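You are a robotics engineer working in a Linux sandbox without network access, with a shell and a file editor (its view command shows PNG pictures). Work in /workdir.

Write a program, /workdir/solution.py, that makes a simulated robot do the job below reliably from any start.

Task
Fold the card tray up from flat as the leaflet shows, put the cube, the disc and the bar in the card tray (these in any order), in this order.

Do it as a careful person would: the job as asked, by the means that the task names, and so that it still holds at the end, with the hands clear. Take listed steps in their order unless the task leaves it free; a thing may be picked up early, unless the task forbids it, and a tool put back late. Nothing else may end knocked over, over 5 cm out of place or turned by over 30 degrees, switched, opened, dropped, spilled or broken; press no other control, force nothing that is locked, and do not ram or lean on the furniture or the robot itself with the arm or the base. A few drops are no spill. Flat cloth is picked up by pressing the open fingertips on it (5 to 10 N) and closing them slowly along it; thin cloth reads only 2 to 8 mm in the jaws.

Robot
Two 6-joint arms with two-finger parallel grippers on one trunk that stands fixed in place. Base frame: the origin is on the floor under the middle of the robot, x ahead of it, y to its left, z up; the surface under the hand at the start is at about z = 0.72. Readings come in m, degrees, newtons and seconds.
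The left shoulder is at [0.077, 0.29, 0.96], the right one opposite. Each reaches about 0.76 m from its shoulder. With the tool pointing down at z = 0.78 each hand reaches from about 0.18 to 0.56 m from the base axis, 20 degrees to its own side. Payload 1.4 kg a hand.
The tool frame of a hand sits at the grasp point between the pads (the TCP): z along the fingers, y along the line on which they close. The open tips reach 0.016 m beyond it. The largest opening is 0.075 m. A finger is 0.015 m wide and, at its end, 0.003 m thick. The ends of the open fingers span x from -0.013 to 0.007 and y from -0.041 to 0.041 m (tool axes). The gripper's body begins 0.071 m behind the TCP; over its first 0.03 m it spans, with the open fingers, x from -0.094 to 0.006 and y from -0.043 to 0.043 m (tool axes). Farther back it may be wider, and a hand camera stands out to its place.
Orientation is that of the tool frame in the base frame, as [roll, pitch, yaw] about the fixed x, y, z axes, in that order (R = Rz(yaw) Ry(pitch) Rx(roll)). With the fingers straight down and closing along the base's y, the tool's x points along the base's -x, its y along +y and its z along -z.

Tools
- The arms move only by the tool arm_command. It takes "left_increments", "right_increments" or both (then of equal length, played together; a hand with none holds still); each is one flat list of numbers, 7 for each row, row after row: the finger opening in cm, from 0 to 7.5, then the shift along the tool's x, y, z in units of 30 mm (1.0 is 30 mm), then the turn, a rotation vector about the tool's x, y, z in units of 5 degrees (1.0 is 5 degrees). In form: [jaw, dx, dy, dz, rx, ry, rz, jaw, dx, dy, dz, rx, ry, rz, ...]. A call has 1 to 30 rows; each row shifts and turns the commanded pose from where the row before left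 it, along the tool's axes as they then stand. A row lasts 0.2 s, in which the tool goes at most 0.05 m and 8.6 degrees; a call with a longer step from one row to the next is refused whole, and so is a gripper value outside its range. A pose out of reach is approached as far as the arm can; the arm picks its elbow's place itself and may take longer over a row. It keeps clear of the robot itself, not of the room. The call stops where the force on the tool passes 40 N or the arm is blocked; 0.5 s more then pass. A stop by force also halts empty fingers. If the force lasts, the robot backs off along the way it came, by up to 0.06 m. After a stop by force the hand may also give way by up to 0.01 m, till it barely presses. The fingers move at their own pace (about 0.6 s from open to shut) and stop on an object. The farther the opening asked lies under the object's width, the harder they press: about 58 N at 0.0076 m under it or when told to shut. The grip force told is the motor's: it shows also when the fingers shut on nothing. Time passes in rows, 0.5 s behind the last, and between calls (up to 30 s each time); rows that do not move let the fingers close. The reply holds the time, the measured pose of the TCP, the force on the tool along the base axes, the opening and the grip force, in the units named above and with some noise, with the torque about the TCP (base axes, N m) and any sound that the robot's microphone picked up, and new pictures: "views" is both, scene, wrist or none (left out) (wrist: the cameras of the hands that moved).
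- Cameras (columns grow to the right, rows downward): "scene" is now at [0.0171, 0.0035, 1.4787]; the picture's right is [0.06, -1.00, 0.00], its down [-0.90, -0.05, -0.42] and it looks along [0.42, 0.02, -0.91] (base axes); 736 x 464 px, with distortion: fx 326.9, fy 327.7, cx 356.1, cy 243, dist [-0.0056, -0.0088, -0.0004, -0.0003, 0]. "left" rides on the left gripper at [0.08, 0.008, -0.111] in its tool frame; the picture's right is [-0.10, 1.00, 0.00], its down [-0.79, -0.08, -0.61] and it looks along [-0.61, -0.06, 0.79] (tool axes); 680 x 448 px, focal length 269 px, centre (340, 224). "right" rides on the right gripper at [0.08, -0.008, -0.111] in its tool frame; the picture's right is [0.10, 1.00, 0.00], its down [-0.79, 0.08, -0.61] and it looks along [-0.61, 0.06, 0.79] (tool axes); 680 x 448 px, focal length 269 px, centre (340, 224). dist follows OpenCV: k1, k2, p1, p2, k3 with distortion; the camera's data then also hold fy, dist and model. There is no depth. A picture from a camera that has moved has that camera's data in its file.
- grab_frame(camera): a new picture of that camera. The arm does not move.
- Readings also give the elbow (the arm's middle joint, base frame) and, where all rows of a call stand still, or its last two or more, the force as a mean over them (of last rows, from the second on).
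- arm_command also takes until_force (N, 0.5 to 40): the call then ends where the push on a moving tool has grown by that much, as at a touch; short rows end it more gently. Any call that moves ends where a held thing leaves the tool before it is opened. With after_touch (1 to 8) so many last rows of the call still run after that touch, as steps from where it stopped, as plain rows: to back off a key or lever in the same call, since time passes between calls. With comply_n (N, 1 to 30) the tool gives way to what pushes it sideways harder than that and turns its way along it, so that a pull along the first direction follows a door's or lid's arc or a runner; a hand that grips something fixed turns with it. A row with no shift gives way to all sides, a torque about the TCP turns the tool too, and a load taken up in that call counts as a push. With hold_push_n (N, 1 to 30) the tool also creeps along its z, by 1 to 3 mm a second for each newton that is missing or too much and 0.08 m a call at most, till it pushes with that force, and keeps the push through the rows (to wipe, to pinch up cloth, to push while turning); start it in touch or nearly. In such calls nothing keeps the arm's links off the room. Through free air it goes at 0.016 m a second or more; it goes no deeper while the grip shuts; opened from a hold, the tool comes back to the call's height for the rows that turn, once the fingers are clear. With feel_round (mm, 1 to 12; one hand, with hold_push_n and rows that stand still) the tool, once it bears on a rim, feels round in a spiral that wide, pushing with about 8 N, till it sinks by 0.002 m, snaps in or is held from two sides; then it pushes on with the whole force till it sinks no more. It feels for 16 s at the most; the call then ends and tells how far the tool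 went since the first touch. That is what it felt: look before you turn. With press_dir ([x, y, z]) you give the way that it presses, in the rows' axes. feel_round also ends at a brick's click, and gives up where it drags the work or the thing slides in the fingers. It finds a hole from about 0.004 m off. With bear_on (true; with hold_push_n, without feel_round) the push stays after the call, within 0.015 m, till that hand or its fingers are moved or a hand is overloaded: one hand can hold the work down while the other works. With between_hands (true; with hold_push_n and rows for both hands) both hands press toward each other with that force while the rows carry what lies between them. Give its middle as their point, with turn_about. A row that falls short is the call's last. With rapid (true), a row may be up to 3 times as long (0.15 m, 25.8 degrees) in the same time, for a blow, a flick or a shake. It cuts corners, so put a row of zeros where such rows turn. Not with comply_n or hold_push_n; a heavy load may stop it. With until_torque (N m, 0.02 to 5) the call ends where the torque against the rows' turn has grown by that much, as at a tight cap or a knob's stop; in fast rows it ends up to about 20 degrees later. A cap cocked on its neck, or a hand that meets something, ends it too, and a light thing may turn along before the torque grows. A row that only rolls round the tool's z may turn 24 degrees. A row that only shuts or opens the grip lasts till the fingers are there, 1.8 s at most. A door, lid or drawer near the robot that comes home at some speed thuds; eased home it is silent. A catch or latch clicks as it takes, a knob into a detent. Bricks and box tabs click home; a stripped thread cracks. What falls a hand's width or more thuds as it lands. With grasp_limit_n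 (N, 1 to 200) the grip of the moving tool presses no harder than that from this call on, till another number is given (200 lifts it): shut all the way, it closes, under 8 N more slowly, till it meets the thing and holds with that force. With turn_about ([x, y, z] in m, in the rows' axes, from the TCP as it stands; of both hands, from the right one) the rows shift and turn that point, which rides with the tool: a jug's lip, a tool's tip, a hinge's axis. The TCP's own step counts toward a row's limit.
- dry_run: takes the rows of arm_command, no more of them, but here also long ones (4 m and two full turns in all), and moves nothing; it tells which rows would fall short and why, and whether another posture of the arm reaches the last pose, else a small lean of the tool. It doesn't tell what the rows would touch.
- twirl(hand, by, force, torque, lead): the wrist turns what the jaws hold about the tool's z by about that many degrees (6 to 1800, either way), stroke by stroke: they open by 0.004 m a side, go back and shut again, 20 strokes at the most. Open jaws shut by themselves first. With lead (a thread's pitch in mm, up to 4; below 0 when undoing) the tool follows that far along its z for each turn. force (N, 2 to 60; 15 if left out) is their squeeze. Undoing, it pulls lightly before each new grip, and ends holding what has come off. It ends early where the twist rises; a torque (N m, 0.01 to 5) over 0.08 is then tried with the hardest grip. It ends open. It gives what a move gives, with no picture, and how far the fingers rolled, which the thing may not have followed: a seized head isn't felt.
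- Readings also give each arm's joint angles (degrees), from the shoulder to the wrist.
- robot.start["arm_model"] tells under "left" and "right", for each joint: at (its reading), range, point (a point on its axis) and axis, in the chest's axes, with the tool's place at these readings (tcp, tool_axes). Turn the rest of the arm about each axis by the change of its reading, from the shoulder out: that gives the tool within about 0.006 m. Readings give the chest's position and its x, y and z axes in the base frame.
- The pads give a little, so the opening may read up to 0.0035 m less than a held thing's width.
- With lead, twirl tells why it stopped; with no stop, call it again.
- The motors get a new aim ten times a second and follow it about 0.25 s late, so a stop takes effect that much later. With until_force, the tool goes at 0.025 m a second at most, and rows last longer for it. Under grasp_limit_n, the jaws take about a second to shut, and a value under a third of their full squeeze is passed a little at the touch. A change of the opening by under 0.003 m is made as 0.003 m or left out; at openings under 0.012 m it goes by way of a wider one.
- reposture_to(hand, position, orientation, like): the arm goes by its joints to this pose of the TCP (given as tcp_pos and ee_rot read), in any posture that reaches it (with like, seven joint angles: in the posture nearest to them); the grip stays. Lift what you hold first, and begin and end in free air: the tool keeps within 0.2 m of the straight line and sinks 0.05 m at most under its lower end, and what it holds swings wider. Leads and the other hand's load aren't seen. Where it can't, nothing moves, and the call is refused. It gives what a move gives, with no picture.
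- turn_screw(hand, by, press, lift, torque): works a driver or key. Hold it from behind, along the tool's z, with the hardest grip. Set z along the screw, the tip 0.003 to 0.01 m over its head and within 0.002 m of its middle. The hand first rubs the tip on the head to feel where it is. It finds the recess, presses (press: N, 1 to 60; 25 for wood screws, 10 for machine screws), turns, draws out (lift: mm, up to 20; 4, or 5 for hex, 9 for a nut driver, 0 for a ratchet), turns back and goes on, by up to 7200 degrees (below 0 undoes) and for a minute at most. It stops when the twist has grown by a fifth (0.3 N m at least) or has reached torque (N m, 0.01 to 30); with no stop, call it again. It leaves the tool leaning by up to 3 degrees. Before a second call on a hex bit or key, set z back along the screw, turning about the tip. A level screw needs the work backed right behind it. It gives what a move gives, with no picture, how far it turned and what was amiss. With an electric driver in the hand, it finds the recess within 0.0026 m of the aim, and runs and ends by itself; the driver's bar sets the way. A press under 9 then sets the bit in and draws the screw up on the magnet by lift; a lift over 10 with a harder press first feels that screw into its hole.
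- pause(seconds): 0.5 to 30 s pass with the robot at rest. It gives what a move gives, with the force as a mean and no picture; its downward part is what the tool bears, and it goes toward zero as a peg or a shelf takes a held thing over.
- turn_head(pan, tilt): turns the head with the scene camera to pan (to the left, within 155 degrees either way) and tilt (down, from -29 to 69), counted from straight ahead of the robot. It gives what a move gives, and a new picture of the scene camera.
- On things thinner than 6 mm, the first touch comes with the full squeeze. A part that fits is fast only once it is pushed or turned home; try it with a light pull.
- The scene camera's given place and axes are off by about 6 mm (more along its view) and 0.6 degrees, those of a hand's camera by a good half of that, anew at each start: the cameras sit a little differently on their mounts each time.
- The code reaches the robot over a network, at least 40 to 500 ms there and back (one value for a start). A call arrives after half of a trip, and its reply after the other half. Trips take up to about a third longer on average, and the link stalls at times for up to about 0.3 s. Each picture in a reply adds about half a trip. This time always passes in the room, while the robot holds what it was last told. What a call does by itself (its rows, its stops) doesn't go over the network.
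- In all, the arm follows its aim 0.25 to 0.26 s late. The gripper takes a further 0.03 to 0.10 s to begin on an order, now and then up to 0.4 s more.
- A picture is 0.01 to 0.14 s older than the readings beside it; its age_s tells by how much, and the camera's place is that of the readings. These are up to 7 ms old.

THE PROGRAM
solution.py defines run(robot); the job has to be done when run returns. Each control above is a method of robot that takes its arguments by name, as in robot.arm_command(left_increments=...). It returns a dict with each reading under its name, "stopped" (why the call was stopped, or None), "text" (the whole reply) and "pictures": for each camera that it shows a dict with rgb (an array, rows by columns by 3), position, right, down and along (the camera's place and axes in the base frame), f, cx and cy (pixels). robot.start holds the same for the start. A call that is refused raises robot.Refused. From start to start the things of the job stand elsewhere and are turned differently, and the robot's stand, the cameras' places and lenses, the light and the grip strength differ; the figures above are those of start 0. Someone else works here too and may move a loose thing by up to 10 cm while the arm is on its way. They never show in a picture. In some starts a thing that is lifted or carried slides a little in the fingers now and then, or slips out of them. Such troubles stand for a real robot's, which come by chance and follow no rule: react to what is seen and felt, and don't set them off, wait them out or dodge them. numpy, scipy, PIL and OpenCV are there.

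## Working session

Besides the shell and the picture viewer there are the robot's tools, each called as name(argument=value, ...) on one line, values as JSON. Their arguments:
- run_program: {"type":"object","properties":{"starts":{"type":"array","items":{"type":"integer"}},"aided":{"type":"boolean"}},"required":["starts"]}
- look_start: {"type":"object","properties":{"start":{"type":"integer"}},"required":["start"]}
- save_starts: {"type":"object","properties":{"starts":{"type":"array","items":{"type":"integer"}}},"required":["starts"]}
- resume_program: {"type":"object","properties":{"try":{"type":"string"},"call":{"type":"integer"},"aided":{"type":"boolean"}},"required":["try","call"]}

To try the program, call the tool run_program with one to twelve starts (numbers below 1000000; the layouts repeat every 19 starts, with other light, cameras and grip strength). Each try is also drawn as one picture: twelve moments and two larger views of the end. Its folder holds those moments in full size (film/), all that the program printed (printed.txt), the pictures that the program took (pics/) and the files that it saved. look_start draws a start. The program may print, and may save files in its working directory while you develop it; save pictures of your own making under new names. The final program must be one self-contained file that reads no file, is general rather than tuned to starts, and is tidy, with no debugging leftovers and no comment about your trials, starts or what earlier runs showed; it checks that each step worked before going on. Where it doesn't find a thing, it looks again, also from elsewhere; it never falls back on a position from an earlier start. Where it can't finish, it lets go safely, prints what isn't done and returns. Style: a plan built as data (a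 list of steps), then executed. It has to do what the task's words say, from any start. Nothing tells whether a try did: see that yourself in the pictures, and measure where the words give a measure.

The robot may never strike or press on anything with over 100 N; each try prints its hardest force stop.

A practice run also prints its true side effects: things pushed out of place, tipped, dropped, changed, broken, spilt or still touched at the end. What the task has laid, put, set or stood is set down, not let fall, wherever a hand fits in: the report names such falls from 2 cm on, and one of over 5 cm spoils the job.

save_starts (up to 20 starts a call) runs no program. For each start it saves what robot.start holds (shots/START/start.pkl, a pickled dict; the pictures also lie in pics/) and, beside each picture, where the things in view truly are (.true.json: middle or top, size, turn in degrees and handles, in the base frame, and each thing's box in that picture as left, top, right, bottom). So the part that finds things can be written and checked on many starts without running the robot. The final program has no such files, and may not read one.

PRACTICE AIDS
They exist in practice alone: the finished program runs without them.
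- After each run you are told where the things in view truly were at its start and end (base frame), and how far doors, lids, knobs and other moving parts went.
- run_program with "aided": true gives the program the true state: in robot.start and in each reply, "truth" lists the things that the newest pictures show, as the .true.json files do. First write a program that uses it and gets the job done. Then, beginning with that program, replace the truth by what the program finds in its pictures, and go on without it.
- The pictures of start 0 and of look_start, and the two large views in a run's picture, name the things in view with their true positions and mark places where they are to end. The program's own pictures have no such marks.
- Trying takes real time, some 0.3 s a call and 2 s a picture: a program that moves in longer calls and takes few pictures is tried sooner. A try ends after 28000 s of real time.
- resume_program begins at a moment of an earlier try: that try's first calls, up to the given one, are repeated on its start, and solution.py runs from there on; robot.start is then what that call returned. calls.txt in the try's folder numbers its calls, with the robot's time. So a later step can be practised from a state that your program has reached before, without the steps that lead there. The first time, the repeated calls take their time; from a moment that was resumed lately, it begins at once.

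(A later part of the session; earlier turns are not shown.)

```bash
cd /workdir/dev; cat f3_*.py f4_*.py
```

```text
# ---------------------------------------------------------------------------------------------------- seeing

class View:
    """A picture with its camera. In its hue, grey is 0, the table is near -1 and the card near +1.

    The camera's colour cast is judged from the hues of all its pictures so far, which are counted in tally.
    """

    def __init__(self, picture, tally):
        self.pos = np.array(picture['position'], float)
        self.R = Rotation.from_matrix(np.array([picture[k] for k in ('right', 'down', 'along')]).T).as_matrix()
        self.f = np.array([picture['f'], picture.get('fy', picture['f'])])
        self.c = np.array([picture['cx'], picture['cy']]) - 0.5
        self.dist, self.zoom = picture.get('dist'), self.f[0] * 0.005 / (self.pos[2] - TABLE)     # pixels for 5 mm
        smooth = cv2.GaussianBlur(picture['rgb'].astype(np.float32), (0, 0), 0.7)
        self.light = smooth.mean(2)
        hue = (smooth[..., 0] - smooth[..., 2]) / (smooth[..., 0] + smooth[..., 2] + 8)
        tally += np.convolve(np.histogram(hue[self.light > 40], len(tally), (-0.505, 0.505))[0], [1, 2, 3, 2, 1], 'same')
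        cast = max(range(-10, 16), key=lambda k: tally[29 + k] * (tally[72 + k] + 100)) / 100
        self.hue = (hue - cast) / 0.215
        self.open = np.ones(hue.shape, np.float32)

    def project(self, points, pos=None, R=None):
        d = (points - (self.pos if pos is None else pos)) @ (self.R if R is None else R)
        z = np.maximum(d[..., 2], 0.02)
        x, y = d[..., 0] / z, d[..., 1] / z
        if self.dist is not None:
            k1, k2, p1, p2, k3 = self.dist
            r = np.minimum(x * x + y * y, 3.0)
            g = 1 + r * (k1 + r * (k2 + r * k3))
            x, y = x * g + 2 * p1 * x * y + p2 * (r + 2 * x * x), y * g + p1 * (r + 2 * y * y) + 2 * p2 * x * y
        return np.stack([x, y], -1) * self.f + self.c

    @staticmethod
    def at(image, uv):
        return map_coordinates(image, [uv[..., 1], uv[..., 0]], order=1)

    def from_above(self, image, xs, ys, height=0.0):
        points = grid(xs, ys, [TABLE + height])
        return self.at(image, self.project(points)).reshape(len(xs), len(ys))

    def hide(self, centres, radii):
        """Leaves out what these balls cover."""
        depths = (centres - self.pos) @ self.R[:, 2]
        for uv, radius, depth in zip(self.project(centres), radii, depths):
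            if depth > radius + 0.03:
                cv2.circle(self.open, tuple(int(k) for k in uv), int(1.1 * self.f[0] * radius / depth), 0, -1)

    def hide_shelf(self):
        """Leaves out what lies behind the robot's own shelf."""
        rays = np.insert((np.dstack(np.indices(self.hue.shape)[::-1]) - self.c) / self.f, 2, 1, -1) @ self.R.T
        for z in SHELF.centre[2] + SHELF.half[2] * np.array(SIGNS):
            x = self.pos[0] + (z - self.pos[2]) * rays[..., 0] / np.minimum(rays[..., 2], -1e-3)
            self.open[(rays[..., 2] < 0) & (x < SHELF.half[0])] = 0

    def outline(self, thing, points=None):
        """The thing's silhouette, and for each of its solids the corners that bound it."""
        uv = self.project(thing.points() if points is None else points).astype(np.float32)
        mask, hulls = np.zeros(self.hue.shape, np.uint8), []
        for solid in thing.solids():
            hulls.append(solid[cv2.convexHull(uv[solid], returnPoints=False)[:, 0]])
            cv2.fillConvexPoly(mask, (uv[hulls[-1]] * 16).astype(np.int32), 1, shift=4)
        return mask, hulls

    def card(self):
        return np.clip((self.hue - 0.2) / 0.7, -1, 1) * self.open

    def paper(self):
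        white = self.light > 1.35 * np.median(self.light[self.hue < -0.6])
        return np.where(self.hue > 0.5, 0.2, np.where(white & (self.hue > -0.5), 1, -0.7)).astype(np.float32) * self.open

    def grey(self):
        return np.clip((0.55 - np.abs(self.hue)) / 0.3, -1, 1).astype(np.float32)

    def part(self, kind):
        """Evidence of a part. The cube is mostly black and the others light grey, but what they mirror may change that."""
        small = cv2.resize(self.light, None, fx=1 / self.zoom, fy=1 / self.zoom, interpolation=cv2.INTER_AREA).astype(np.uint8)
        shade = self.light / (cv2.resize(cv2.medianBlur(small, 31), self.light.shape[::-1]) + 1.0)
        grey, black = self.grey(), np.minimum(0.72 + 0.3 * np.minimum(self.hue, 0) - shade, 0.6 - self.hue) / 0.15
        usual = np.maximum(black, np.minimum(grey, (1 - shade) / 0.15)) if kind.black else np.minimum(grey, -black)
        return np.clip(np.maximum(usual, np.minimum(grey, 0.6)), -1, 1).astype(np.float32) * self.open

    def without(self, boxes):
        """A mask of what these boxes leave free."""
        mask = np.ones(self.hue.shape, np.uint8)
        for box in boxes:
            uv = self.project(box.centre + cuboid(*box.half + 0.003) @ box.axes.T)
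            cv2.fillConvexPoly(mask, cv2.convexHull(uv.astype(np.int32)), 0)
        return mask


def table_top(view):
    """The part of the table top that the view shows, as a convex hull."""
    xs, ys = np.arange(0.1, 1.0, 0.005), np.arange(-0.7, 0.5, 0.005)
    hue = view.from_above(view.hue * view.open, xs, ys)
    coloured = cv2.morphologyEx((np.abs(hue) > 0.55).astype(np.uint8), cv2.MORPH_CLOSE, np.ones((3, 3)))
    labels = cv2.connectedComponents(cv2.morphologyEx(coloured, cv2.MORPH_OPEN, np.ones((5, 5))))[1]
    blue = (hue < -0.55) & (labels > 0)
    if blue.sum() < 1000:
        raise Trouble('the table is not in view')
    return Table(grid(xs, ys)[(blue & (labels == np.bincount(labels[blue]).argmax())).ravel()])


def covered(evidence, thing, points=None):
    """How much evidence the thing's silhouette covers, over pairs of a view and an image of evidence."""
    points, total = thing.points() if points is None else points, 0.0
    for view, image in evidence:
        mask = view.outline(thing, points)[0]
        total += cv2.mean(image, mask)[0] * cv2.countNonZero(mask)
    return total


def fitness(view, image):
    """Scores things by the evidence that they cover. Only their faces count against them."""
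    fitting, against = [(view, np.maximum(image, 0) / 2)], [(view, np.minimum(image, 0) + np.maximum(image, 0) / 2)]
    return lambda thing: covered(fitting, thing) + covered(against, thing, thing.face())


def climb(score, thing, sizes=(16, 8, 4, 2, 1)):
    """Shifts and turns a thing in ever smaller steps while its score grows."""
    best, lever = score(thing), norm(thing.corners()[:, :2]).max()
    for size in sizes:
        for _ in range(12):
            before = best
            for step, sign in product((*thing.frame.R.T[:2] / 1000, UP * 70 / lever), SIGNS):
                trial = thing.changed(sign * size * step)
                best, thing = max((best, thing), (score(trial), trial), key=lambda pair: pair[0])
            if best == before:
                break
    return thing


def sample(evidence, tray, spreads):
    """Draws trays around a guess, and again around the best of them, until they agree on what covers most evidence."""
    rng, size = np.random.default_rng(0), 3 + len(spreads)
    best = rng.normal(size=(100, size)) * 0.6
    best[0] = 0
    for _ in range(12):
        drawn = np.vstack([best[:5], rng.multivariate_normal(best.mean(0), 1.3 * np.cov(best.T) + 1e-3 * np.eye(size), 120)])
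        best = drawn[np.argsort([30 * x @ x - covered(evidence, varied(tray, spreads, x)) for x in drawn])[:25]]
    return varied(tray, spreads, best[0])


def varied(tray, spreads, x):
    """The tray shifted, turned and bent by multiples of what is to be expected."""
    angles = {crease: tray.angles[crease] + k * spread for k, (crease, spread) in zip(x[3:], spreads.items())}
    return tray.changed(x[:3] * (0.015, 0.015, 5), angles)


def search(view, image, thing, span, yaws):
    """Slides the thing's silhouette, seen from above, over the evidence.

    Gives the thing at its best place and its score there: 1 if it covers evidence alone and has none around it.
    """
    extent, (x0, y0, _) = thing.corners(), thing.frame.pose
    cell, half, height = norm(extent).max() / 40000 + 0.001, 52, extent[:, 2].mean() / 1000
    steps, near = (np.arange(-n, n + 1) * cell for n in (half + round(span / cell), half))
    around = view.grey() if isinstance(thing, Part) else image
    inner, outer = (view.from_above(evidence, x0 + steps, y0 + steps, height) for evidence in (image, around))
    found = []
    for yaw in yaws:
        turned = thing.changed(UP * yaw)
        shape, face = (view.from_above(view.outline(turned, points)[0].astype(np.float32), x0 + near, y0 + near, height)
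                       for points in (turned.points(), turned.face()))
        rim = cv2.dilate(shape, np.ones((7, 7))) - shape
        scores = (0.55 * cv2.matchTemplate(inner, face / (face.sum() + 1), cv2.TM_CCORR)
                  - 0.45 * cv2.matchTemplate(outer, rim / (rim.sum() + 1), cv2.TM_CCORR))
        _, score, _, (j, i) = cv2.minMaxLoc(scores)
        found.append((turned.changed((steps[i + half], steps[j + half], 0)), score))
    return max(found, key=lambda pair: pair[1])


def locate(view, image, thing, span, yaws):
    """Searches, searches again from the place found, which changes the perspective, and climbs."""
    thing, score = search(view, image, search(view, image, thing, span, yaws)[0], 0.03, (-4, 0, 4))
    return climb(fitness(view, image), thing, sizes=(8, 4, 2, 1)), score


def along_outline(view, thing, points, spacing):
    """Places along the outline of each solid, as weights of the thing's points, and the outline's normals there."""
    corners, weights, normals, one = view.project(points), [], [], np.eye(len(points))
    for hull in view.outline(thing, points)[1]:
        for a, b in zip(hull, np.roll(hull, -1)):
            count = int(norm(points[b] - points[a]) / spacing)
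            share = ((np.arange(count) + 1) / (count + 1))[:, None]
            weights.append(one[a] * (1 - share) + one[b] * share)
            normals.append(np.tile(unit(corners[b] - corners[a])[::-1] * (1, -1), (count, 1)))
    return np.concatenate(weights), np.concatenate(normals)


def gauge(view, part):
    """Fits a part to its edges in a near view. Gives it, and how many mm lower than expected its size shows it to lie."""
    images, sunk = (1.5 * np.log(view.light + 10), 0.5 * view.hue), 0
    ray = part.face().mean(0) - view.pos
    for step, depths in ((1.5, np.arange(-12, 19, 3)), (0.5, np.arange(-3, 3.1, 0.75))):
        outlines = [(points, *along_outline(view, part, points, 0.005)) for points in (part.points(), part.face())]
        edge = part.frame.local(np.concatenate([weights @ points for points, weights, _ in outlines]))
        across = np.concatenate([normals for _, _, normals in outlines]) * (step + 1)
        turns = [0] if isinstance(part, Disc) else np.arange(-4, 5, 2) * step
        trials = grid(*[np.arange(-6, 7) * step / 1000] * 2, turns, depths)
        shifts, sinks = trials[:, :3] - trials[:, 3:] * ray * (1, 1, 0) / ray[2] / 1000, sunk + trials[:, 3]
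        uv = view.project(Frame(part.frame.pose + shifts).world(edge - UP * sinks[:, None, None]))
        contrast = np.hypot(*[view.at(image, uv + across) - view.at(image, uv - across) for image in images])
        best = np.argmax(np.log(np.tanh(contrast / 0.6).mean(1) + 1e-6) - (sinks * ray[2] / 6) ** 2)
        part, sunk = part.changed(shifts[best]), sinks[best]
    return part, sunk


def trace(view, tray, reach):
    """Finds the card's edge in a picture near its expected silhouette.

    Gives the weights of the tray's corners for each point of the edge, where each point was seen, the edge's normal
    there, and the number of points that should have been seen.
    """
    points = tray.points()
    weights, normals = along_outline(view, tray, points, 0.007)
    uv, mask = view.project(weights @ points), view.outline(tray)[0].astype(np.float32)
    free = np.all([(view.at(mask, uv + k * normals) < 0.1) & (view.at(view.open, uv + k * normals) > 0.9) for k in (2, 4, 6)], 0)
    weights, normals, uv = weights[free], normals[free], uv[free]
    s = np.arange(-reach - 3, reach + 3.1, 0.5)
    hue = view.at(view.hue, uv[:, None] + s[None, :, None] * normals[:, None])
    inner, outer, step, s = hue[:, :-12], hue[:, 12:], hue[:, 4:-8] - hue[:, 8:-4], s[6:-6]
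    score = step * ((inner > 0.6) & (outer < 0.3)) * (1 - 0.5 * (s / (reach + 1)) ** 2)
    i, k = np.arange(len(uv)), score.argmax(1)
    near = np.clip(k[:, None] + np.arange(-3, 4), 0, len(s) - 1)
    slope = np.maximum(step[i[:, None], near], 1e-3) ** 2
    shift = (slope * s[near]).sum(1) / slope.sum(1)
    found = score[i, k] > 0.35
    return weights[found], (uv + shift[:, None] * normals)[found], normals[found], len(uv)


def refine(views, tray, spreads, reaches=(8, 5, 3, 3)):
    """Fits the tray's place and creases to its edges; gives it with the share of its edge that was seen in place."""
    posed, x = partial(varied, tray, spreads), np.zeros(3 + len(spreads))

    def misses(x):
        points = posed(x).points()
        return np.concatenate([((view.project(weights @ points) - seen) * normals).sum(1)
                               for view, (weights, seen, normals, _) in zip(views, traces)] + [2 * x])

    for reach in reaches:
        traces = [trace(view, posed(x), reach) for view in views]
        x = least_squares(misses, x, loss='soft_l1', f_scale=max(0.6, reach / 5), max_nfev=8).x
    return posed(x), (np.abs(misses(x)[:-len(x)]) < 2).sum() / max(40, sum(t[3] for t in traces))


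def fit_tray(views, tray, outcomes, span, yaws):
    """The tray that fits the views best, near its last place and with any of the outcomes; the last view shows it whole."""
    angles, evidence = tray.angles, [(view, view.card()) for view in views]
    spreads = {c: 2 for c in angles if abs(angles[c]) > 5} | {c: 4 for c in angles if c[0] == 'ear' and angles['wall', c[2]] > 57}
    spreads |= {c: 12 for c in angles if c[0] == 'wall' and angles[c] > 57} | dict.fromkeys(outcomes[0], 20)
    spreads = {c: spread for c, spread in spreads.items() if c not in tray.fixed()}
    loose, score = {crease: spread for crease, spread in spreads.items() if spread > 5}, partial(covered, evidence)
    found = [climb(score, search(*evidence[-1], tray.changed(0, outcome), span, yaws)[0], sizes=(4, 2)) for outcome in outcomes]
    return refine(views, sample(evidence, max(found, key=score), loose), spreads)


def fingertip(light, guess):
    """Where the dark point of a finger lies in a picture, within some pixels of a guess."""
    zoom, half = 4, 26
    u0, v0 = np.round(guess).astype(int) - half
    patch = cv2.resize(light[v0:v0 + 2 * half, u0:u0 + 2 * half], None, fx=zoom, fy=zoom, interpolation=cv2.INTER_CUBIC)
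    dark, bright = np.percentile(patch, 4), np.percentile(patch, 60)
    for _ in range(2):
        labels, boxes = cv2.connectedComponentsWithStats((patch < (dark + bright) / 2).astype(np.uint8))[1:3]
        rising = [k for k in range(1, len(boxes)) if boxes[k, 1] + boxes[k, 3] == len(patch) and boxes[k, 1] > 0]
        if not rising or bright < 1.25 * dark:
            return None
        finger = labels == max(rising, key=lambda k: boxes[k, 4])
        top = finger.any(1).argmax()
        rows, point = finger[top + 4 * zoom:top + 10 * zoom], slice(top + 20 * zoom)
        if not len(rows) or not 3 * zoom < rows.sum(1).mean() < 16 * zoom:
            return None
        grown, shrunk = (f(finger.astype(np.uint8), np.ones((5 * zoom, 5 * zoom))) > 0 for f in (cv2.dilate, cv2.erode))
        dark = np.median(patch[point][shrunk[point]]) if shrunk[point].any() else dark
        bright = np.median(patch[~grown])
    u = np.nonzero(finger[top + 2 * zoom:top + 6 * zoom])[1].mean()
    return np.array([u0 + (u + 0.5) / zoom - 0.5, v0 + top / zoom - 0.5])


# ---------------------------------------------------------------------------------------------------- the arms

OPEN = 75.0
TIP = np.array([0.005, 0.0, 0.016])                 # between the points of the fingers, in tool axes
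# Balls (x, y, z, radius) that cover the left hand, in tool axes: the finger on its +y side, shut, and its body.
FINGER = np.array([(0.001, 0.003, 0.011, 0.004), (-0.005, 0.006, -0.004, 0.009), (-0.015, 0.008, -0.025, 0.016),
                   (-0.027, 0.008, -0.046, 0.022)])
BODY = np.array([(0.087, 0.008, -0.122, 0.019), (0.045, 0, -0.125, 0.014), (-0.044, 0, -0.09, 0.04),
                 (-0.044, 0, -0.13, 0.04), (-0.044, 0, -0.18, 0.04),
                 *[(x, y, -0.066, 0.012) for x in (-0.005, -0.045, -0.085) for y in (-0.053, 0.053)]])
WRIST = np.array([(0, 0, -0.071, 0.05), (-0.067, 0, 0, 0.038)])
RADII = np.concatenate([FINGER[:, 3], FINGER[:, 3], BODY[:, 3], WRIST[:, 3], [0.045] * 3])
FINGERS = 2 * len(FINGER)
SWING = {'left': (-90, 4), 'right': (-45, 90)}      # the arms stay in front of the robot
PARKED = {'left': np.array([-10.0, -22, 122, 68, 90, 0]), 'right': np.array([-25.0, -22, 122, 68, 90, 0])}


class Chain:
    """The six joints of an arm, sized from the model that the robot gives. Takes one pose or arrays of them."""
    USED = [0, 1, 3, 4, 5, 6]

    def __init__(self, start, hand):
        model, chest = start['arm_model'][hand], UP * round(start['chest position'][2], 3)
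        sense = np.array([np.sign(model['axis'][0][2]), 1, 1, 1, 1, 1])
        q = np.array(model['at'])[self.USED] * sense
        self.range = np.sort(np.array(model['range'])[self.USED] * sense[:, None])
        self.range[0] = SWING[hand]
        points = np.array(model['point'])[self.USED] + chest
        self.foot = np.array([*points[0, :2], points[1, 2]])
        shoulder, elbow, wrist, centre = (points[1:5] - self.foot) @ rz(q[0])
        self.out, self.upper, self.fore = shoulder[0], norm(elbow - shoulder), norm(wrist - elbow)
        self.bend = atan2(*(wrist - elbow)[::2]) - q[1] - q[2]
        self.drop, self.hand = (centre - wrist) @ ry(q[1:4].sum())[:, 2], np.zeros(3)
        self.hand = np.array(model['tool_axes']) @ (model['tcp'] + chest - self.forward(q)[0])

    def forward(self, q):
        """The TCP, the tool's axes, the places of shoulder, elbow, wrist and wrist centre, and the wrist's axes."""
        q = np.moveaxis(q, -1, 0)
        swing = rz(q[0])
        places = [self.foot + self.out * swing[..., 0]]
        for length, angle in ((self.upper, q[1]), (self.fore, q[1] + q[2] + self.bend), (self.drop, q[1:4].sum(0))):
            link = swing @ ry(angle)
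            places.append(places[-1] + length * link[..., 2])
        R = link @ rx(q[4] - 90) @ rz(q[5])
        return places[-1] + R @ self.hand, R, np.stack(places, -2), link

    def inverse(self, p, R):
        """The joint angles for a pose, and a measure of the reach that is left (below 0: out of reach)."""
        centre = p - R @ self.hand - self.foot
        swing = atan2(centre[..., 1], centre[..., 0])
        M = rz(-swing) @ R
        pitch = atan2(M[..., 0, 2], M[..., 2, 2]) % 360
        r = norm(centre[..., :2]) - self.out - self.drop * sin(pitch)
        z = centre[..., 2] - self.drop * cos(pitch)
        stretch = (r * r + z * z - self.upper ** 2 - self.fore ** 2) / (2 * self.upper * self.fore)
        elbow = np.degrees(np.arccos(np.clip(stretch, -1, 1)))
        lift = atan2(r, z) - atan2(self.fore * sin(elbow), self.upper + self.fore * cos(elbow))
        q = np.stack([swing, lift, elbow - self.bend, pitch - lift - elbow + self.bend,
                      np.degrees(np.arccos(np.clip(M[..., 1, 2], -1, 1))), atan2(M[..., 1, 0], M[..., 1, 1])], -1)
        return q, (1 - stretch) * 120

    def sag_torques(self, q):
        """What the arm's weight puts on its second to fifth joint."""
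        _, R, places, link = self.forward(q)
        centres = np.concatenate([(places[..., 1:, :] + places[..., :-1, :]) / 2,
                                  places[..., 3:, :] + 0.11 * R[..., None, :, 2]], -2)
        borne = np.triu(np.ones((4, 4))) * (15, 10, 8, 7)
        levers = borne @ centres - borne.sum(1)[:, None] * places
        axes = link.swapaxes(-1, -2)[..., [1, 1, 1, 0], :]
        return axes[..., 1] * levers[..., 0] - axes[..., 0] * levers[..., 1]


class Arm:
    """Turns an arm's readings into true poses, and true poses into aims.

    Its errors are the joints' offsets, the shift and tilt of its foot, the sag of four joints, and the shift and turn of
    its camera.
    """
    USUAL = np.concatenate([np.zeros(11), [0.04, 0.08, 0.5, 0.5], np.zeros(6)])
    SPREAD = np.array([1.5] * 3 + [2.5] * 3 + [0.005] * 3 + [0.8] * 2 + [0.04, 0.08, 0.4, 0.5] + [0.004] * 3 + [0.35] * 3)

    def __init__(self, start, hand):
        self.hand, self.chain, self.errors, self.neighbour = hand, Chain(start, hand), self.USUAL, None
        self.body = BODY[:, :3] * (1, 1 if hand == 'left' else -1, 1)
        self.read(start)
        self.halt()
        self.jaw, self.tally = min(self.width, OPEN), np.zeros(101)
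        self.lens = self.view(start['pictures'][hand]).mount

    def read(self, reply):
        R = Rotation.from_euler('xyz', reply[f'{self.hand}_ee_rot'], degrees=True).as_matrix()
        self.q = self.chain.inverse(np.array(reply[f'{self.hand}_tcp_pos']), R)[0]
        self.push, self.grip = reply[f'{self.hand}_ft_force'][2], reply[f'{self.hand}_grip_force']
        self.width = reply[f'{self.hand}_gripper_width'] * 1000

    def halt(self):
        """Notes that the robot holds the arm where it is. What it is told otherwise is the aim, plus slack and lead."""
        self.aim = self.told = self.q
        self.slack = self.lead = np.zeros(6)

    def joint_errors(self, errors, torques):
        return errors[:6] + (errors[11:15] * torques) @ np.eye(6)[1:5]

    def true(self, q, errors=None, torques=None):
        """What the chain gives, where it truly is at these joint readings."""
        errors = self.errors if errors is None else errors
        bent = self.joint_errors(errors, self.chain.sag_torques(q) if torques is None else torques)
        p, R, places, link = self.chain.forward(q + bent)
        tilt, foot = rot([*errors[9:11], 0]), self.chain.foot
        return (p - foot) @ tilt.T + foot + errors[6:9], tilt @ R, (places - foot) @ tilt.T + foot + errors[6:9], tilt @ link

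    def solve(self, p, R):
        """The joint aims for true poses of the TCP, and the degrees that they have to spare."""
        tilt, foot = rot([*self.errors[9:11], 0]), self.chain.foot
        q, spare = self.chain.inverse((p - foot - self.errors[6:9]) @ tilt + foot, tilt.T @ R)
        q = q - self.joint_errors(self.errors, self.chain.sag_torques(q))
        return q, np.minimum(spare, self.spare(q))

    def spare(self, q):
        return np.minimum(q - self.chain.range[:, 0], self.chain.range[:, 1] - q).min(-1)

    def tip(self, q):
        p, R = self.true(q)[:2]
        return p + R @ TIP, R

    def balls(self, q, jaw):
        """The centres of the balls that cover hand and forearm."""
        p, R, places, link = self.true(q)
        finger = FINGER[:, :3] + np.multiply.outer(jaw, [(0, 0.0005, 0)])
        hand = [p[..., None, :] + part @ R.swapaxes(-1, -2) for part in (finger, finger * (1, -1, 1), self.body)]
        wrist = places[..., 3:, :] + WRIST[:, :3] @ link.swapaxes(-1, -2)
        forearm = np.array([(3, 0), (2, 1), (1, 2)]) / 3 @ places[..., 1:3, :]
        return np.concatenate([*hand, wrist, forearm], -2)

    def parking_box(self):
        """The room that the robot keeps free around this hand when it is parked."""
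        balls, radii = self.balls(PARKED[self.hand], OPEN)[:-3], RADII[:-3, None] + 0.015
        low, high = (balls - radii).min(0), (balls + radii).max(0)
        return Box((low + high) / 2, np.eye(3), (high - low) / 2)

    def room(self, q, jaw, boxes, others=None):
        """How many mm the arm keeps from the robot, from boxes and from the other arm's balls; 0 if it meets the table."""
        balls = self.balls(q, jaw)
        gaps = [(balls[..., FINGERS:, 2] - RADII[FINGERS:]).min(-1) > TABLE - 0.001]
        gaps += [(box.distance(balls) - RADII).min(-1) - 0.01 for box in (SHELF, *SHOULDERS)]
        gaps += [(box.distance(balls) - RADII).min(-1) for box in boxes]
        if others is not None:
            gaps.append((norm(balls[..., None, :] - others[..., None, :, :]) - RADII - RADII[:, None]).min((-1, -2)) - 0.012)
        return np.min(gaps, 0) * 1000

    def view(self, picture):
        """A view of the hand's camera, from where that camera truly is."""
        view, (p, R) = View(picture, self.tally), self.chain.forward(self.q)[:2]
        view.q, view.torques, view.width = self.q, self.chain.sag_torques(self.q), self.width
        view.mount = R.T @ (view.pos - p), R.T @ view.R
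        view.pos, view.R = self.camera(view, self.errors)
        return view

    @staticmethod
    def mount(view, errors):
        return view.mount[0] + errors[15:18], rot(errors[18:21]) @ view.mount[1]

    def camera(self, view, errors):
        p, R = self.true(view.q, errors, view.torques)[:2]
        pos, axes = self.mount(view, errors)
        return p + R @ pos, R @ axes

    def fingertips(self, view, errors):
        """Where the hand's camera should see the points of the fingers."""
        points = np.array([TIP + (0, side * (view.width / 2000 + 0.0025), 0) for side in SIGNS])
        return view.project(points, *self.mount(view, errors))


class Head:
    """The scene camera. Its errors are a shift and a turn."""
    USUAL, SPREAD = np.zeros(6), np.array([0.005, 0.005, 0.008, 0.5, 0.5, 0.5])

    def __init__(self):
        self.errors, self.tally = self.USUAL, np.zeros(101)

    def view(self, picture):
        view = View(picture, self.tally)
        view.mount = view.pos, view.R
        view.pos, view.R = self.camera(view, self.errors)
        return view

    @staticmethod
    def camera(view, errors):
        return view.mount[0] + errors[:3], rot(errors[3:]) @ view.mount[1]


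def calibrate(edges, tips, tray):
    """Fits the errors of arms and head, and the blank's place, to what the cameras saw.

    Takes edges (carrier, view, trace) and fingertips (arm, view, pixels). Gives the blank, and how many pixels the edges
    of each view still miss it by.
    """
    carriers = list(dict.fromkeys(carrier for carrier, _, _ in edges))
    ends = np.cumsum([3] + [len(carrier.USUAL) for carrier in carriers])

    def unpack(x):
        shift, *parts = np.split(x, ends[:-1])
        return {c: c.USUAL + c.SPREAD * part for c, part in zip(carriers, parts)}, tray.changed(shift * (0.02, 0.02, 2))

    def edge_misses(errors, moved):
        points = moved.points()
        return [((view.project(weights @ points, *carrier.camera(view, errors[carrier])) - seen) * normals).sum(1)
                for carrier, view, (weights, seen, normals, _) in edges]

    def misses(x):
        errors, moved = unpack(x)
        fingers = [5 * (arm.fingertips(view, errors[arm]) - seen).ravel() for arm, view, seen in tips if arm in errors]
        outlines = [5 * m / (1 + m * m / 4) ** 0.25 / len(m) ** 0.5 for m in edge_misses(errors, moved)]
        return np.concatenate(outlines + fingers + [x])

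    errors, moved = unpack(least_squares(misses, np.zeros(ends[-1]), method='lm', max_nfev=14 * ends[-1], ftol=1e-4).x)
    for carrier in carriers:
        carrier.errors = errors[carrier]
    return moved, np.array([np.median(np.abs(m)) for m in edge_misses(errors, moved)])
```

```bash
cd /workdir/dev; cat f5_*.py; cat f7_*.py
```

```text
# ---------------------------------------------------------------------------------------------------- moving

FIRM = 200                                          # the grip without a limit
FRICTION = np.array([0.07, 0.22, 0.12, 0.42, 0.4, 0.5])     # the degrees by which the joints trail what they are told
STIFFNESS = 2.5                                     # N for each mm that a hand is aimed below what it bears on


@dataclass
class Stop:
    """A waypoint in a thing's frame."""
    place: tuple                # of the point between the fingertips
    R: np.ndarray               # the tool's axes
    gap: float                  # the opening, in mm
    finger: int = 0             # with 1 or -1, place is that of the fingertip on this side
    pace: float = 22            # mm for each row on the way here; a degree counts as 3 mm
    rest: int = 0               # rows that stand still here
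    grip: float = 0             # the fingers shut with this force; gap is then only what is expected
    squeeze: float = 0          # or they close in steps until they press with this force, and then stay as they are
    press: float = 0            # the hand bears down with this force
    wait: float = 0             # seconds to stay here
    settle: bool = False        # the hand is brought exactly here, in free air
    centre: bool = False        # the stops that follow shift to where the shut fingers have found the card
    until_click: bool = False   # left out once the tabs have clicked

    def tcp(self):
        return self.place - self.R @ (TIP * 1000 + (0, self.finger * (self.gap / 2 + 1), 0))

    def moved(self, shift, R):
        return replace(self, place=R @ self.place + shift, R=R @ self.R)


def placed(stops, frame):
    """The TCP's places and axes in the world at these stops; for an array of frames, a row of them for each."""
    return frame.world([stop.tcp() for stop in stops]), frame.R[..., None, :, :] @ np.array([stop.R for stop in stops])


class Hands:
    """Moves the arms, one at a time, and takes pictures."""

    def __init__(self, robot):
        self.robot, self.heard, self.mover = robot, [], None
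        self.arms = [Arm(robot.start, hand) for hand in HANDS]
        self.cameras = {'scene': Head(), **dict(zip(HANDS, self.arms))}
        for arm in self.arms:
            self.other(arm).neighbour = arm.parking_box()

    def other(self, arm):
        return self.arms[arm is self.arms[0]]

    def call(self, control, **arguments):
        try:
            reply = getattr(self.robot, control)(**arguments)
        except self.robot.Refused as refusal:
            raise Trouble(str(refusal))
        if 'left_tcp_pos' in reply:
            for arm in self.arms:
                arm.read(reply)
        self.heard += ['click'] * reply['text'].count('click')
        return reply

    def view(self, camera):
        """A new picture, without what the arms hide."""
        view = self.cameras[camera].view(self.call('grab_frame', camera=camera)['pictures'][camera])
        view.hide_shelf()
        for arm in self.arms:
            view.hide(arm.balls(arm.q, arm.width), RADII + 0.003)
        return view

    def halt(self, arm, reply):
        """Makes the robot hold an arm where a reply has read it, unless it does so already."""
        arm.halt()
        if 'now the measured one' not in reply['text']:
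            with suppress(self.robot.Refused):
                self.robot.reposture_to(hand=arm.hand, position=reply[f'{arm.hand}_tcp_pos'],
                                        orientation=reply[f'{arm.hand}_ee_rot'], like=reply[f'{arm.hand}_joint angles'])

    def play(self, arm, rows, limit=FIRM, free=True, **options):
        """Plays rows of six joint aims and an opening, making up for friction if the joints are free to follow.

        Fingers that are not told to grip may lose touch on the way.
        """
        self.mover = arm
        while len(rows):
            chunk, rows = rows[:30], rows[30:]
            slacks = list(accumulate(np.diff(chunk[:, :6], axis=0, prepend=[arm.aim]), initial=arm.slack,
                                     func=lambda slack, step: np.clip(slack + step * free, -FRICTION, FRICTION)))[1:]
            told = chunk[:, :6] + slacks + arm.lead
            p, R = arm.chain.forward(np.vstack([arm.told, told]))[:2]
            back = R[:-1].swapaxes(1, 2)
            steps = np.column_stack([chunk[:, 6] / 10, apply(back, np.diff(p, axis=0)) / 0.03, rotvec(back @ R[1:]) / 5])
            options[f'{arm.hand}_increments'] = steps.round(6).ravel().tolist()
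            reply, other = self.call('arm_command', grasp_limit_n=limit, **options), self.other(arm)
            arm.aim, arm.jaw, arm.told, arm.slack, bearing = chunk[-1, :6], chunk[-1, 6], told[-1], slacks[-1], other.aim
            for halted in self.arms if reply['stopped'] else [arm] if 'out of reach' in reply['text'] else []:
                self.halt(halted, reply)
            slipped = re.search(r'row (\d+).*left the tool', reply['stopped'] or '')
            if slipped and arm.jaw:
                self.play(other, np.array([[*bearing, other.jaw]]))
                self.mover, rows = arm, np.vstack([chunk[int(slipped[1]) - 1:], rows])
            elif arm.aim is arm.q:
                raise Trouble(f'the {arm.hand} arm was held up: {reply["stopped"] or "out of reach"}')

    def line(self, arm, start, p, R, stop):
        """The rows from an earlier row straight to a pose of the TCP."""
        (p0, R0), jaw = arm.true(np.array(start[:6]))[:2], start[6] or stop.gap
        turning = rotvec(R @ R0.T)
        count = int(1 + max(max(1000 * norm(p - p0), 3 * norm(turning)) / stop.pace, norm(turning) / 6.5))
        share = np.minimum(np.arange(1, count + stop.rest + 1) / count, 1)[:, None]
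        q, spare = arm.solve(p0 + share * (p - p0), Rotation.from_rotvec(share * turning, degrees=True).as_matrix() @ R0)
        if spare.min() < -3:
            raise Trouble(f'the {arm.hand} hand cannot reach')
        return np.hstack([q, (jaw + share * (stop.gap - jaw) * (not stop.squeeze)) * (not stop.grip)])

    def settle(self, arm):
        """Leads the joints by what they fall short of their aims."""
        for _ in range(3):
            if norm(arm.tip(arm.q)[0] - arm.tip(arm.aim)[0]) > 0.0015:
                arm.lead = np.clip(arm.lead + 0.8 * (arm.aim - arm.q), -2.5, 2.5)
                self.play(arm, np.tile([*arm.aim, arm.jaw], (3, 1)))

    def bear(self, arm, p, R, stop, sink):
        """Aims deeper or less deep below a pose until the hand presses as it should; gives that depth."""
        stiffness = STIFFNESS
        for _ in range(6):
            missing = stop.press - arm.push
            if abs(missing) > 3:
                sink += np.clip(missing / stiffness, -5, 5) / 1000
                rows = self.line(arm, [*arm.aim, arm.jaw], p - UP * sink, R, replace(stop, rest=0))
                self.play(arm, rows, stop.grip or FIRM, free=False)
                stiffness *= 1.6 if missing * (stop.press - arm.push) < 0 else 1
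        return sink

    def follow(self, arm, frame, stops):
        """Goes from stop to stop in straight lines, in as few calls as what is to be felt and done there allows."""
        rows, sink, shift = [], 0.0, 0.0
        for before, stop, following, p, R in zip(stops[:1] + stops, stops, stops[1:] + [None], *placed(stops, frame)):
            if stop.until_click and len(self.heard) > 1:
                continue
            p = p + shift
            rows.append(self.line(arm, rows[-1][-1] if rows else [*arm.aim, arm.jaw], p - UP * sink * (stop.press > 0), R, stop))
            if following and stop.grip <= min(before.grip, following.grip) and not (stop.press or stop.wait or stop.settle):
                continue
            self.play(arm, np.concatenate(rows), stop.grip or FIRM)
            rows = []
            for _ in range(3):
                if stop.grip > before.grip and arm.grip < 2:        # the fingers are still on their way
                    self.play(arm, np.tile([*arm.aim, 0], (3, 1)), stop.grip)
            if stop.grip and stop.gap and not stop.gap * 0.3 < arm.width < stop.gap + 8:
                raise Trouble(f'the {arm.hand} hand does not hold what it should')
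            if stop.settle:
                self.settle(arm)
            if stop.press:
                sink = self.bear(arm, p, R, stop, sink)
            while stop.squeeze > before.squeeze and arm.jaw > stop.gap + (2 if arm.grip > stop.squeeze else -4):
                self.play(arm, np.array([[*arm.aim, arm.jaw - 3.2]]))
            if stop.wait:
                self.call('pause', seconds=stop.wait)
            if stop.centre:
                shift = shift + R[:, 1] * (R[:, 1] @ (arm.tip(arm.q)[0] - arm.tip(arm.aim)[0]))

    def travel(self, arm, goal, jaw, boxes):
        """Goes by the joints to an aim, by way of another where something is in the way."""
        other = self.other(arm)
        room = partial(arm.room, jaw=max(jaw, arm.width), boxes=boxes + [TOP], others=other.balls(other.q, other.width))
        share = np.linspace(0, 1, 16)[:, None]
        wanted = np.minimum(20, np.concatenate([room(arm.aim) - 2 + 40 * share, room(goal) - 2 + 40 * share[::-1]])[:, 0])
        detours = np.random.default_rng(0).normal(size=(400, 6)) * np.linspace(0, 1, 400)[:, None] * (30, 30, 30, 30, 15, 40)
        for via in (arm.aim + goal) / 2 + detours:
            way = np.concatenate([arm.aim + share * (via - arm.aim), via + share * (goal - via)])
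            if arm.spare(via) > min(3, arm.spare(arm.aim)) and np.all(room(way) >= wanted):
                break
        else:
            raise Trouble(f'the {arm.hand} arm finds no free way')
        p, R = arm.chain.forward(way)[:2]
        lengths = np.maximum(norm(np.diff(p, axis=0)) / 0.035, norm(rotvec(R[:-1].swapaxes(1, 2) @ R[1:])) / 6.5)
        lengths = np.maximum(lengths, np.abs(np.diff(way, axis=0)).max(1) / 6)
        marks = np.cumsum(np.r_[0, lengths + 1e-9])
        steps = np.r_[np.linspace(0, marks[-1], int(marks[-1]) + 2)[1:], marks[-1], marks[-1]]
        self.play(arm, np.column_stack([*[np.interp(steps, marks, joint) for joint in way.T], np.full(len(steps), jaw)]))
        if norm(arm.true(arm.q)[0] - arm.true(goal)[0]) > 0.025:
            raise Trouble(f'the {arm.hand} arm did not get there')

    def withdraw(self, arm):
        """Sets down what a hand may hold, opens it a little and draws it back out of the work."""
        here, R = arm.tip(arm.q)
        if arm.jaw == 0 and arm.width > 1.5:
            with suppress(Trouble):
                below = here * (1, 1, 0) + UP * TABLE - R @ TIP
                self.play(arm, self.line(arm, [*arm.aim, 0], below, R, Stop(here, R, 0, pace=4, grip=FIRM)), until_force=8)
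            here, R = arm.tip(arm.q)
        loose = Stop(WORLD.local(here), R, np.clip(arm.width + 14, 30, OPEN), rest=4)
        self.follow(arm, WORLD, [loose])
        for way in (-R[:, 2], UP, unit(UP - R[:, 2] + unit(arm.chain.foot - here))) if loose.place[2] < 120 else ():
            with suppress(Trouble):
                clear = replace(loose, place=loose.place + way * (130 - loose.place[2]), pace=12, rest=0)
                return self.follow(arm, WORLD, [clear])


# ---------------------------------------------------------------------------------------------------- planning

FOOTPRINT = np.concatenate([cuboid(98, 62, 0), cuboid(145, 40, 0)])      # what of the tray has to lie on the table
TRAY_AREA = np.arange(0.29, 0.52, 0.02), np.arange(-0.24, 0.07, 0.02)    # where the two hands can work on it
# Where a hand's camera may look from: the hand's heading off the arm's, its tilt and roll, and the distance.
GAZES = grid(np.arange(-100, 101, 20), np.arange(-10, 51, 10), (-20, 0, 20), (0.22, 0.28))
SIGHT = unit(np.array([-0.4, 0, 0.92]))             # a line of sight past the fingertips, in tool axes


def first(findings):
    return next(filter(None, findings), None)


def apart(poses, others):
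    return norm(wrap(poses - others) * (1, 1, 0.002))


def boxes_of(things):
    return [box for thing in things for box in thing.boxes()]


def clearance(points, boxes):
    """For rows of points, how many mm each row keeps from all boxes."""
    return np.min([box.distance(points).min(-1) for box in boxes], 0) * 1000


def leeway(arm, stops, poses, boxes):
    """The joint aims for stops on a thing at each of its poses, and the least reach or room that they have to spare."""
    q, spare = arm.solve(*placed(stops, Frame(poses)))
    spare = spare.min(1)
    ok, gaps = spare > 0, np.array([stop.gap for stop in stops])
    spare[ok] = np.minimum(spare[ok], arm.room(q[ok], gaps, boxes + [arm.neighbour]).min(1))
    return q, spare


def choose(arms, work, poses, boxes, least):
    """For each pose of the tray, the first way to do the work there: the numbers of fold, arm and hold, or -1."""
    choice, holds = np.full((len(poses), 3), -1), {}
    for (i, fold), (k, arm) in product(enumerate(work.folds), enumerate(arms)):
        left = np.flatnonzero(choice[:, 0] < 0)
        q, spare = leeway(arm, fold, poses[left], boxes)
        for j, held in enumerate(work.holds if np.any(spare > least) else []):
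            both = (spare > least) & (choice[left, 0] < 0)
            if held:
                if (k, j) not in holds:
                    holds[k, j] = leeway(arms[1 - k], held, poses, boxes)
                both &= holds[k, j][1][left] > least
                others = arms[1 - k].balls(holds[k, j][0][left[both], -1:], held[-1].gap)
                both[both] = arm.room(q[both], np.array([stop.gap for stop in fold]), [], others).min(1) > 0
            choice[left[both]] = i, k, j
    return choice


def can_carry(arm, grip, start, goal, lift, boxes):
    return leeway(arm, carry(grip, start, goal, lift), WORLD.pose[None], boxes)[1][0] > 2


def carries(arms, thing, grips, goals, costs, boxes, lifts):
    """Ways to take the thing to one of the goals, the cheapest first: the arm, grip, goal and lift."""
    start, offers = thing.frame.pose, []
    goals = np.column_stack([goals[:, :2], start[2] + wrap(goals[:, 2] - start[2])])
    costs = costs + norm(goals[:, :2] - start[:2]) * 2 + np.abs(goals[:, 2] - start[2]) / 150
    for (rank, grip), arm in product(enumerate(grips), arms):
        spare = leeway(arm, grip, start[None], boxes)[1][0]
        if spare > 3:
            fits = np.flatnonzero(np.abs(goals[:, 2] - start[2]) < (1 if grip[2].press else 360))
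            spare = np.minimum(spare, leeway(arm, grip, goals[fits], boxes)[1])
            totals = costs[fits] + rank / len(grips) + np.maximum(12 - spare, 0) / 20
            offers += [(totals[k], arm, grip, goals[fits[k]]) for k in np.argsort(totals) if spare[k] > 3][:40]
    cloud = thing.cloud()
    for _, arm, grip, goal in sorted(offers, key=lambda offer: offer[0])[:400]:
        for lift in [0] if grip[2].press else lifts:
            swept = Frame(np.linspace(start, goal, 16)).world(cloud + UP * max(lift - thing.droop, 0))
            if clearance(swept[2:], boxes + [SHELF]).min() > 6 and can_carry(arm, grip, start, goal, lift, boxes):
                yield arm, grip, goal, lift


def find_move(arms, thing, grips, goals, costs, stations, boxes, lifts, fetching=()):
    """A carry to one of the goals, or else to a station from which another carry leads there, or None."""
    direct = first(carries(arms, thing, grips, goals, costs, boxes, lifts))
    if direct:
        return direct
    onward, tried = np.full(len(stations), np.inf), [thing.frame.pose]
    for (rank, grip), arm in product(enumerate(grips), arms):
        if np.any(leeway(arm, grip, goals, boxes)[1] > 3):
            left = np.flatnonzero(np.isinf(onward))
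            onward[left[leeway(arm, grip, stations[left], boxes)[1] > 10]] = 2 * rank / len(grips)
    useful = np.isfinite(onward) & (apart(stations, thing.frame.pose) > 0.04)
    moves = [carries(arms, thing, ways, stations[useful], onward[useful], boxes, (25, *lifts)) for ways in (grips, fetching)]
    for move in chain(*moves):
        if apart(move[2], tried).min() > 0.04:
            if first(carries(arms, thing.changed(move[2] - thing.frame.pose), grips, goals, costs, boxes, lifts)):
                return move
            tried.append(move[2])


def viewpoints(arm, points, boxes):
    """Joint aims from which the hand's camera looks at these points, the camera's places and the shares in view."""
    turned, tilt, roll, distance = GAZES.T
    target = points.mean(0)
    R = tool(atan2(*(target - arm.chain.foot)[1::-1]) + turned, tilt, roll)
    eyes = target - R @ SIGHT * distance[:, None]
    q, spare = arm.solve(eyes - R @ arm.lens[0], R)
    right, down, along = np.moveaxis((points - eyes[:, None]) @ (R @ arm.lens[1]), -1, 0)
    seen = ((np.abs(right) < 1.2 * along) & (down > -0.8 * along) & (down < 0.15 * along)).mean(1)
    ok = (spare > 8) & (arm.room(q, OPEN, boxes + [TOP]) > 30)
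    return q[ok], eyes[ok], seen[ok]
```

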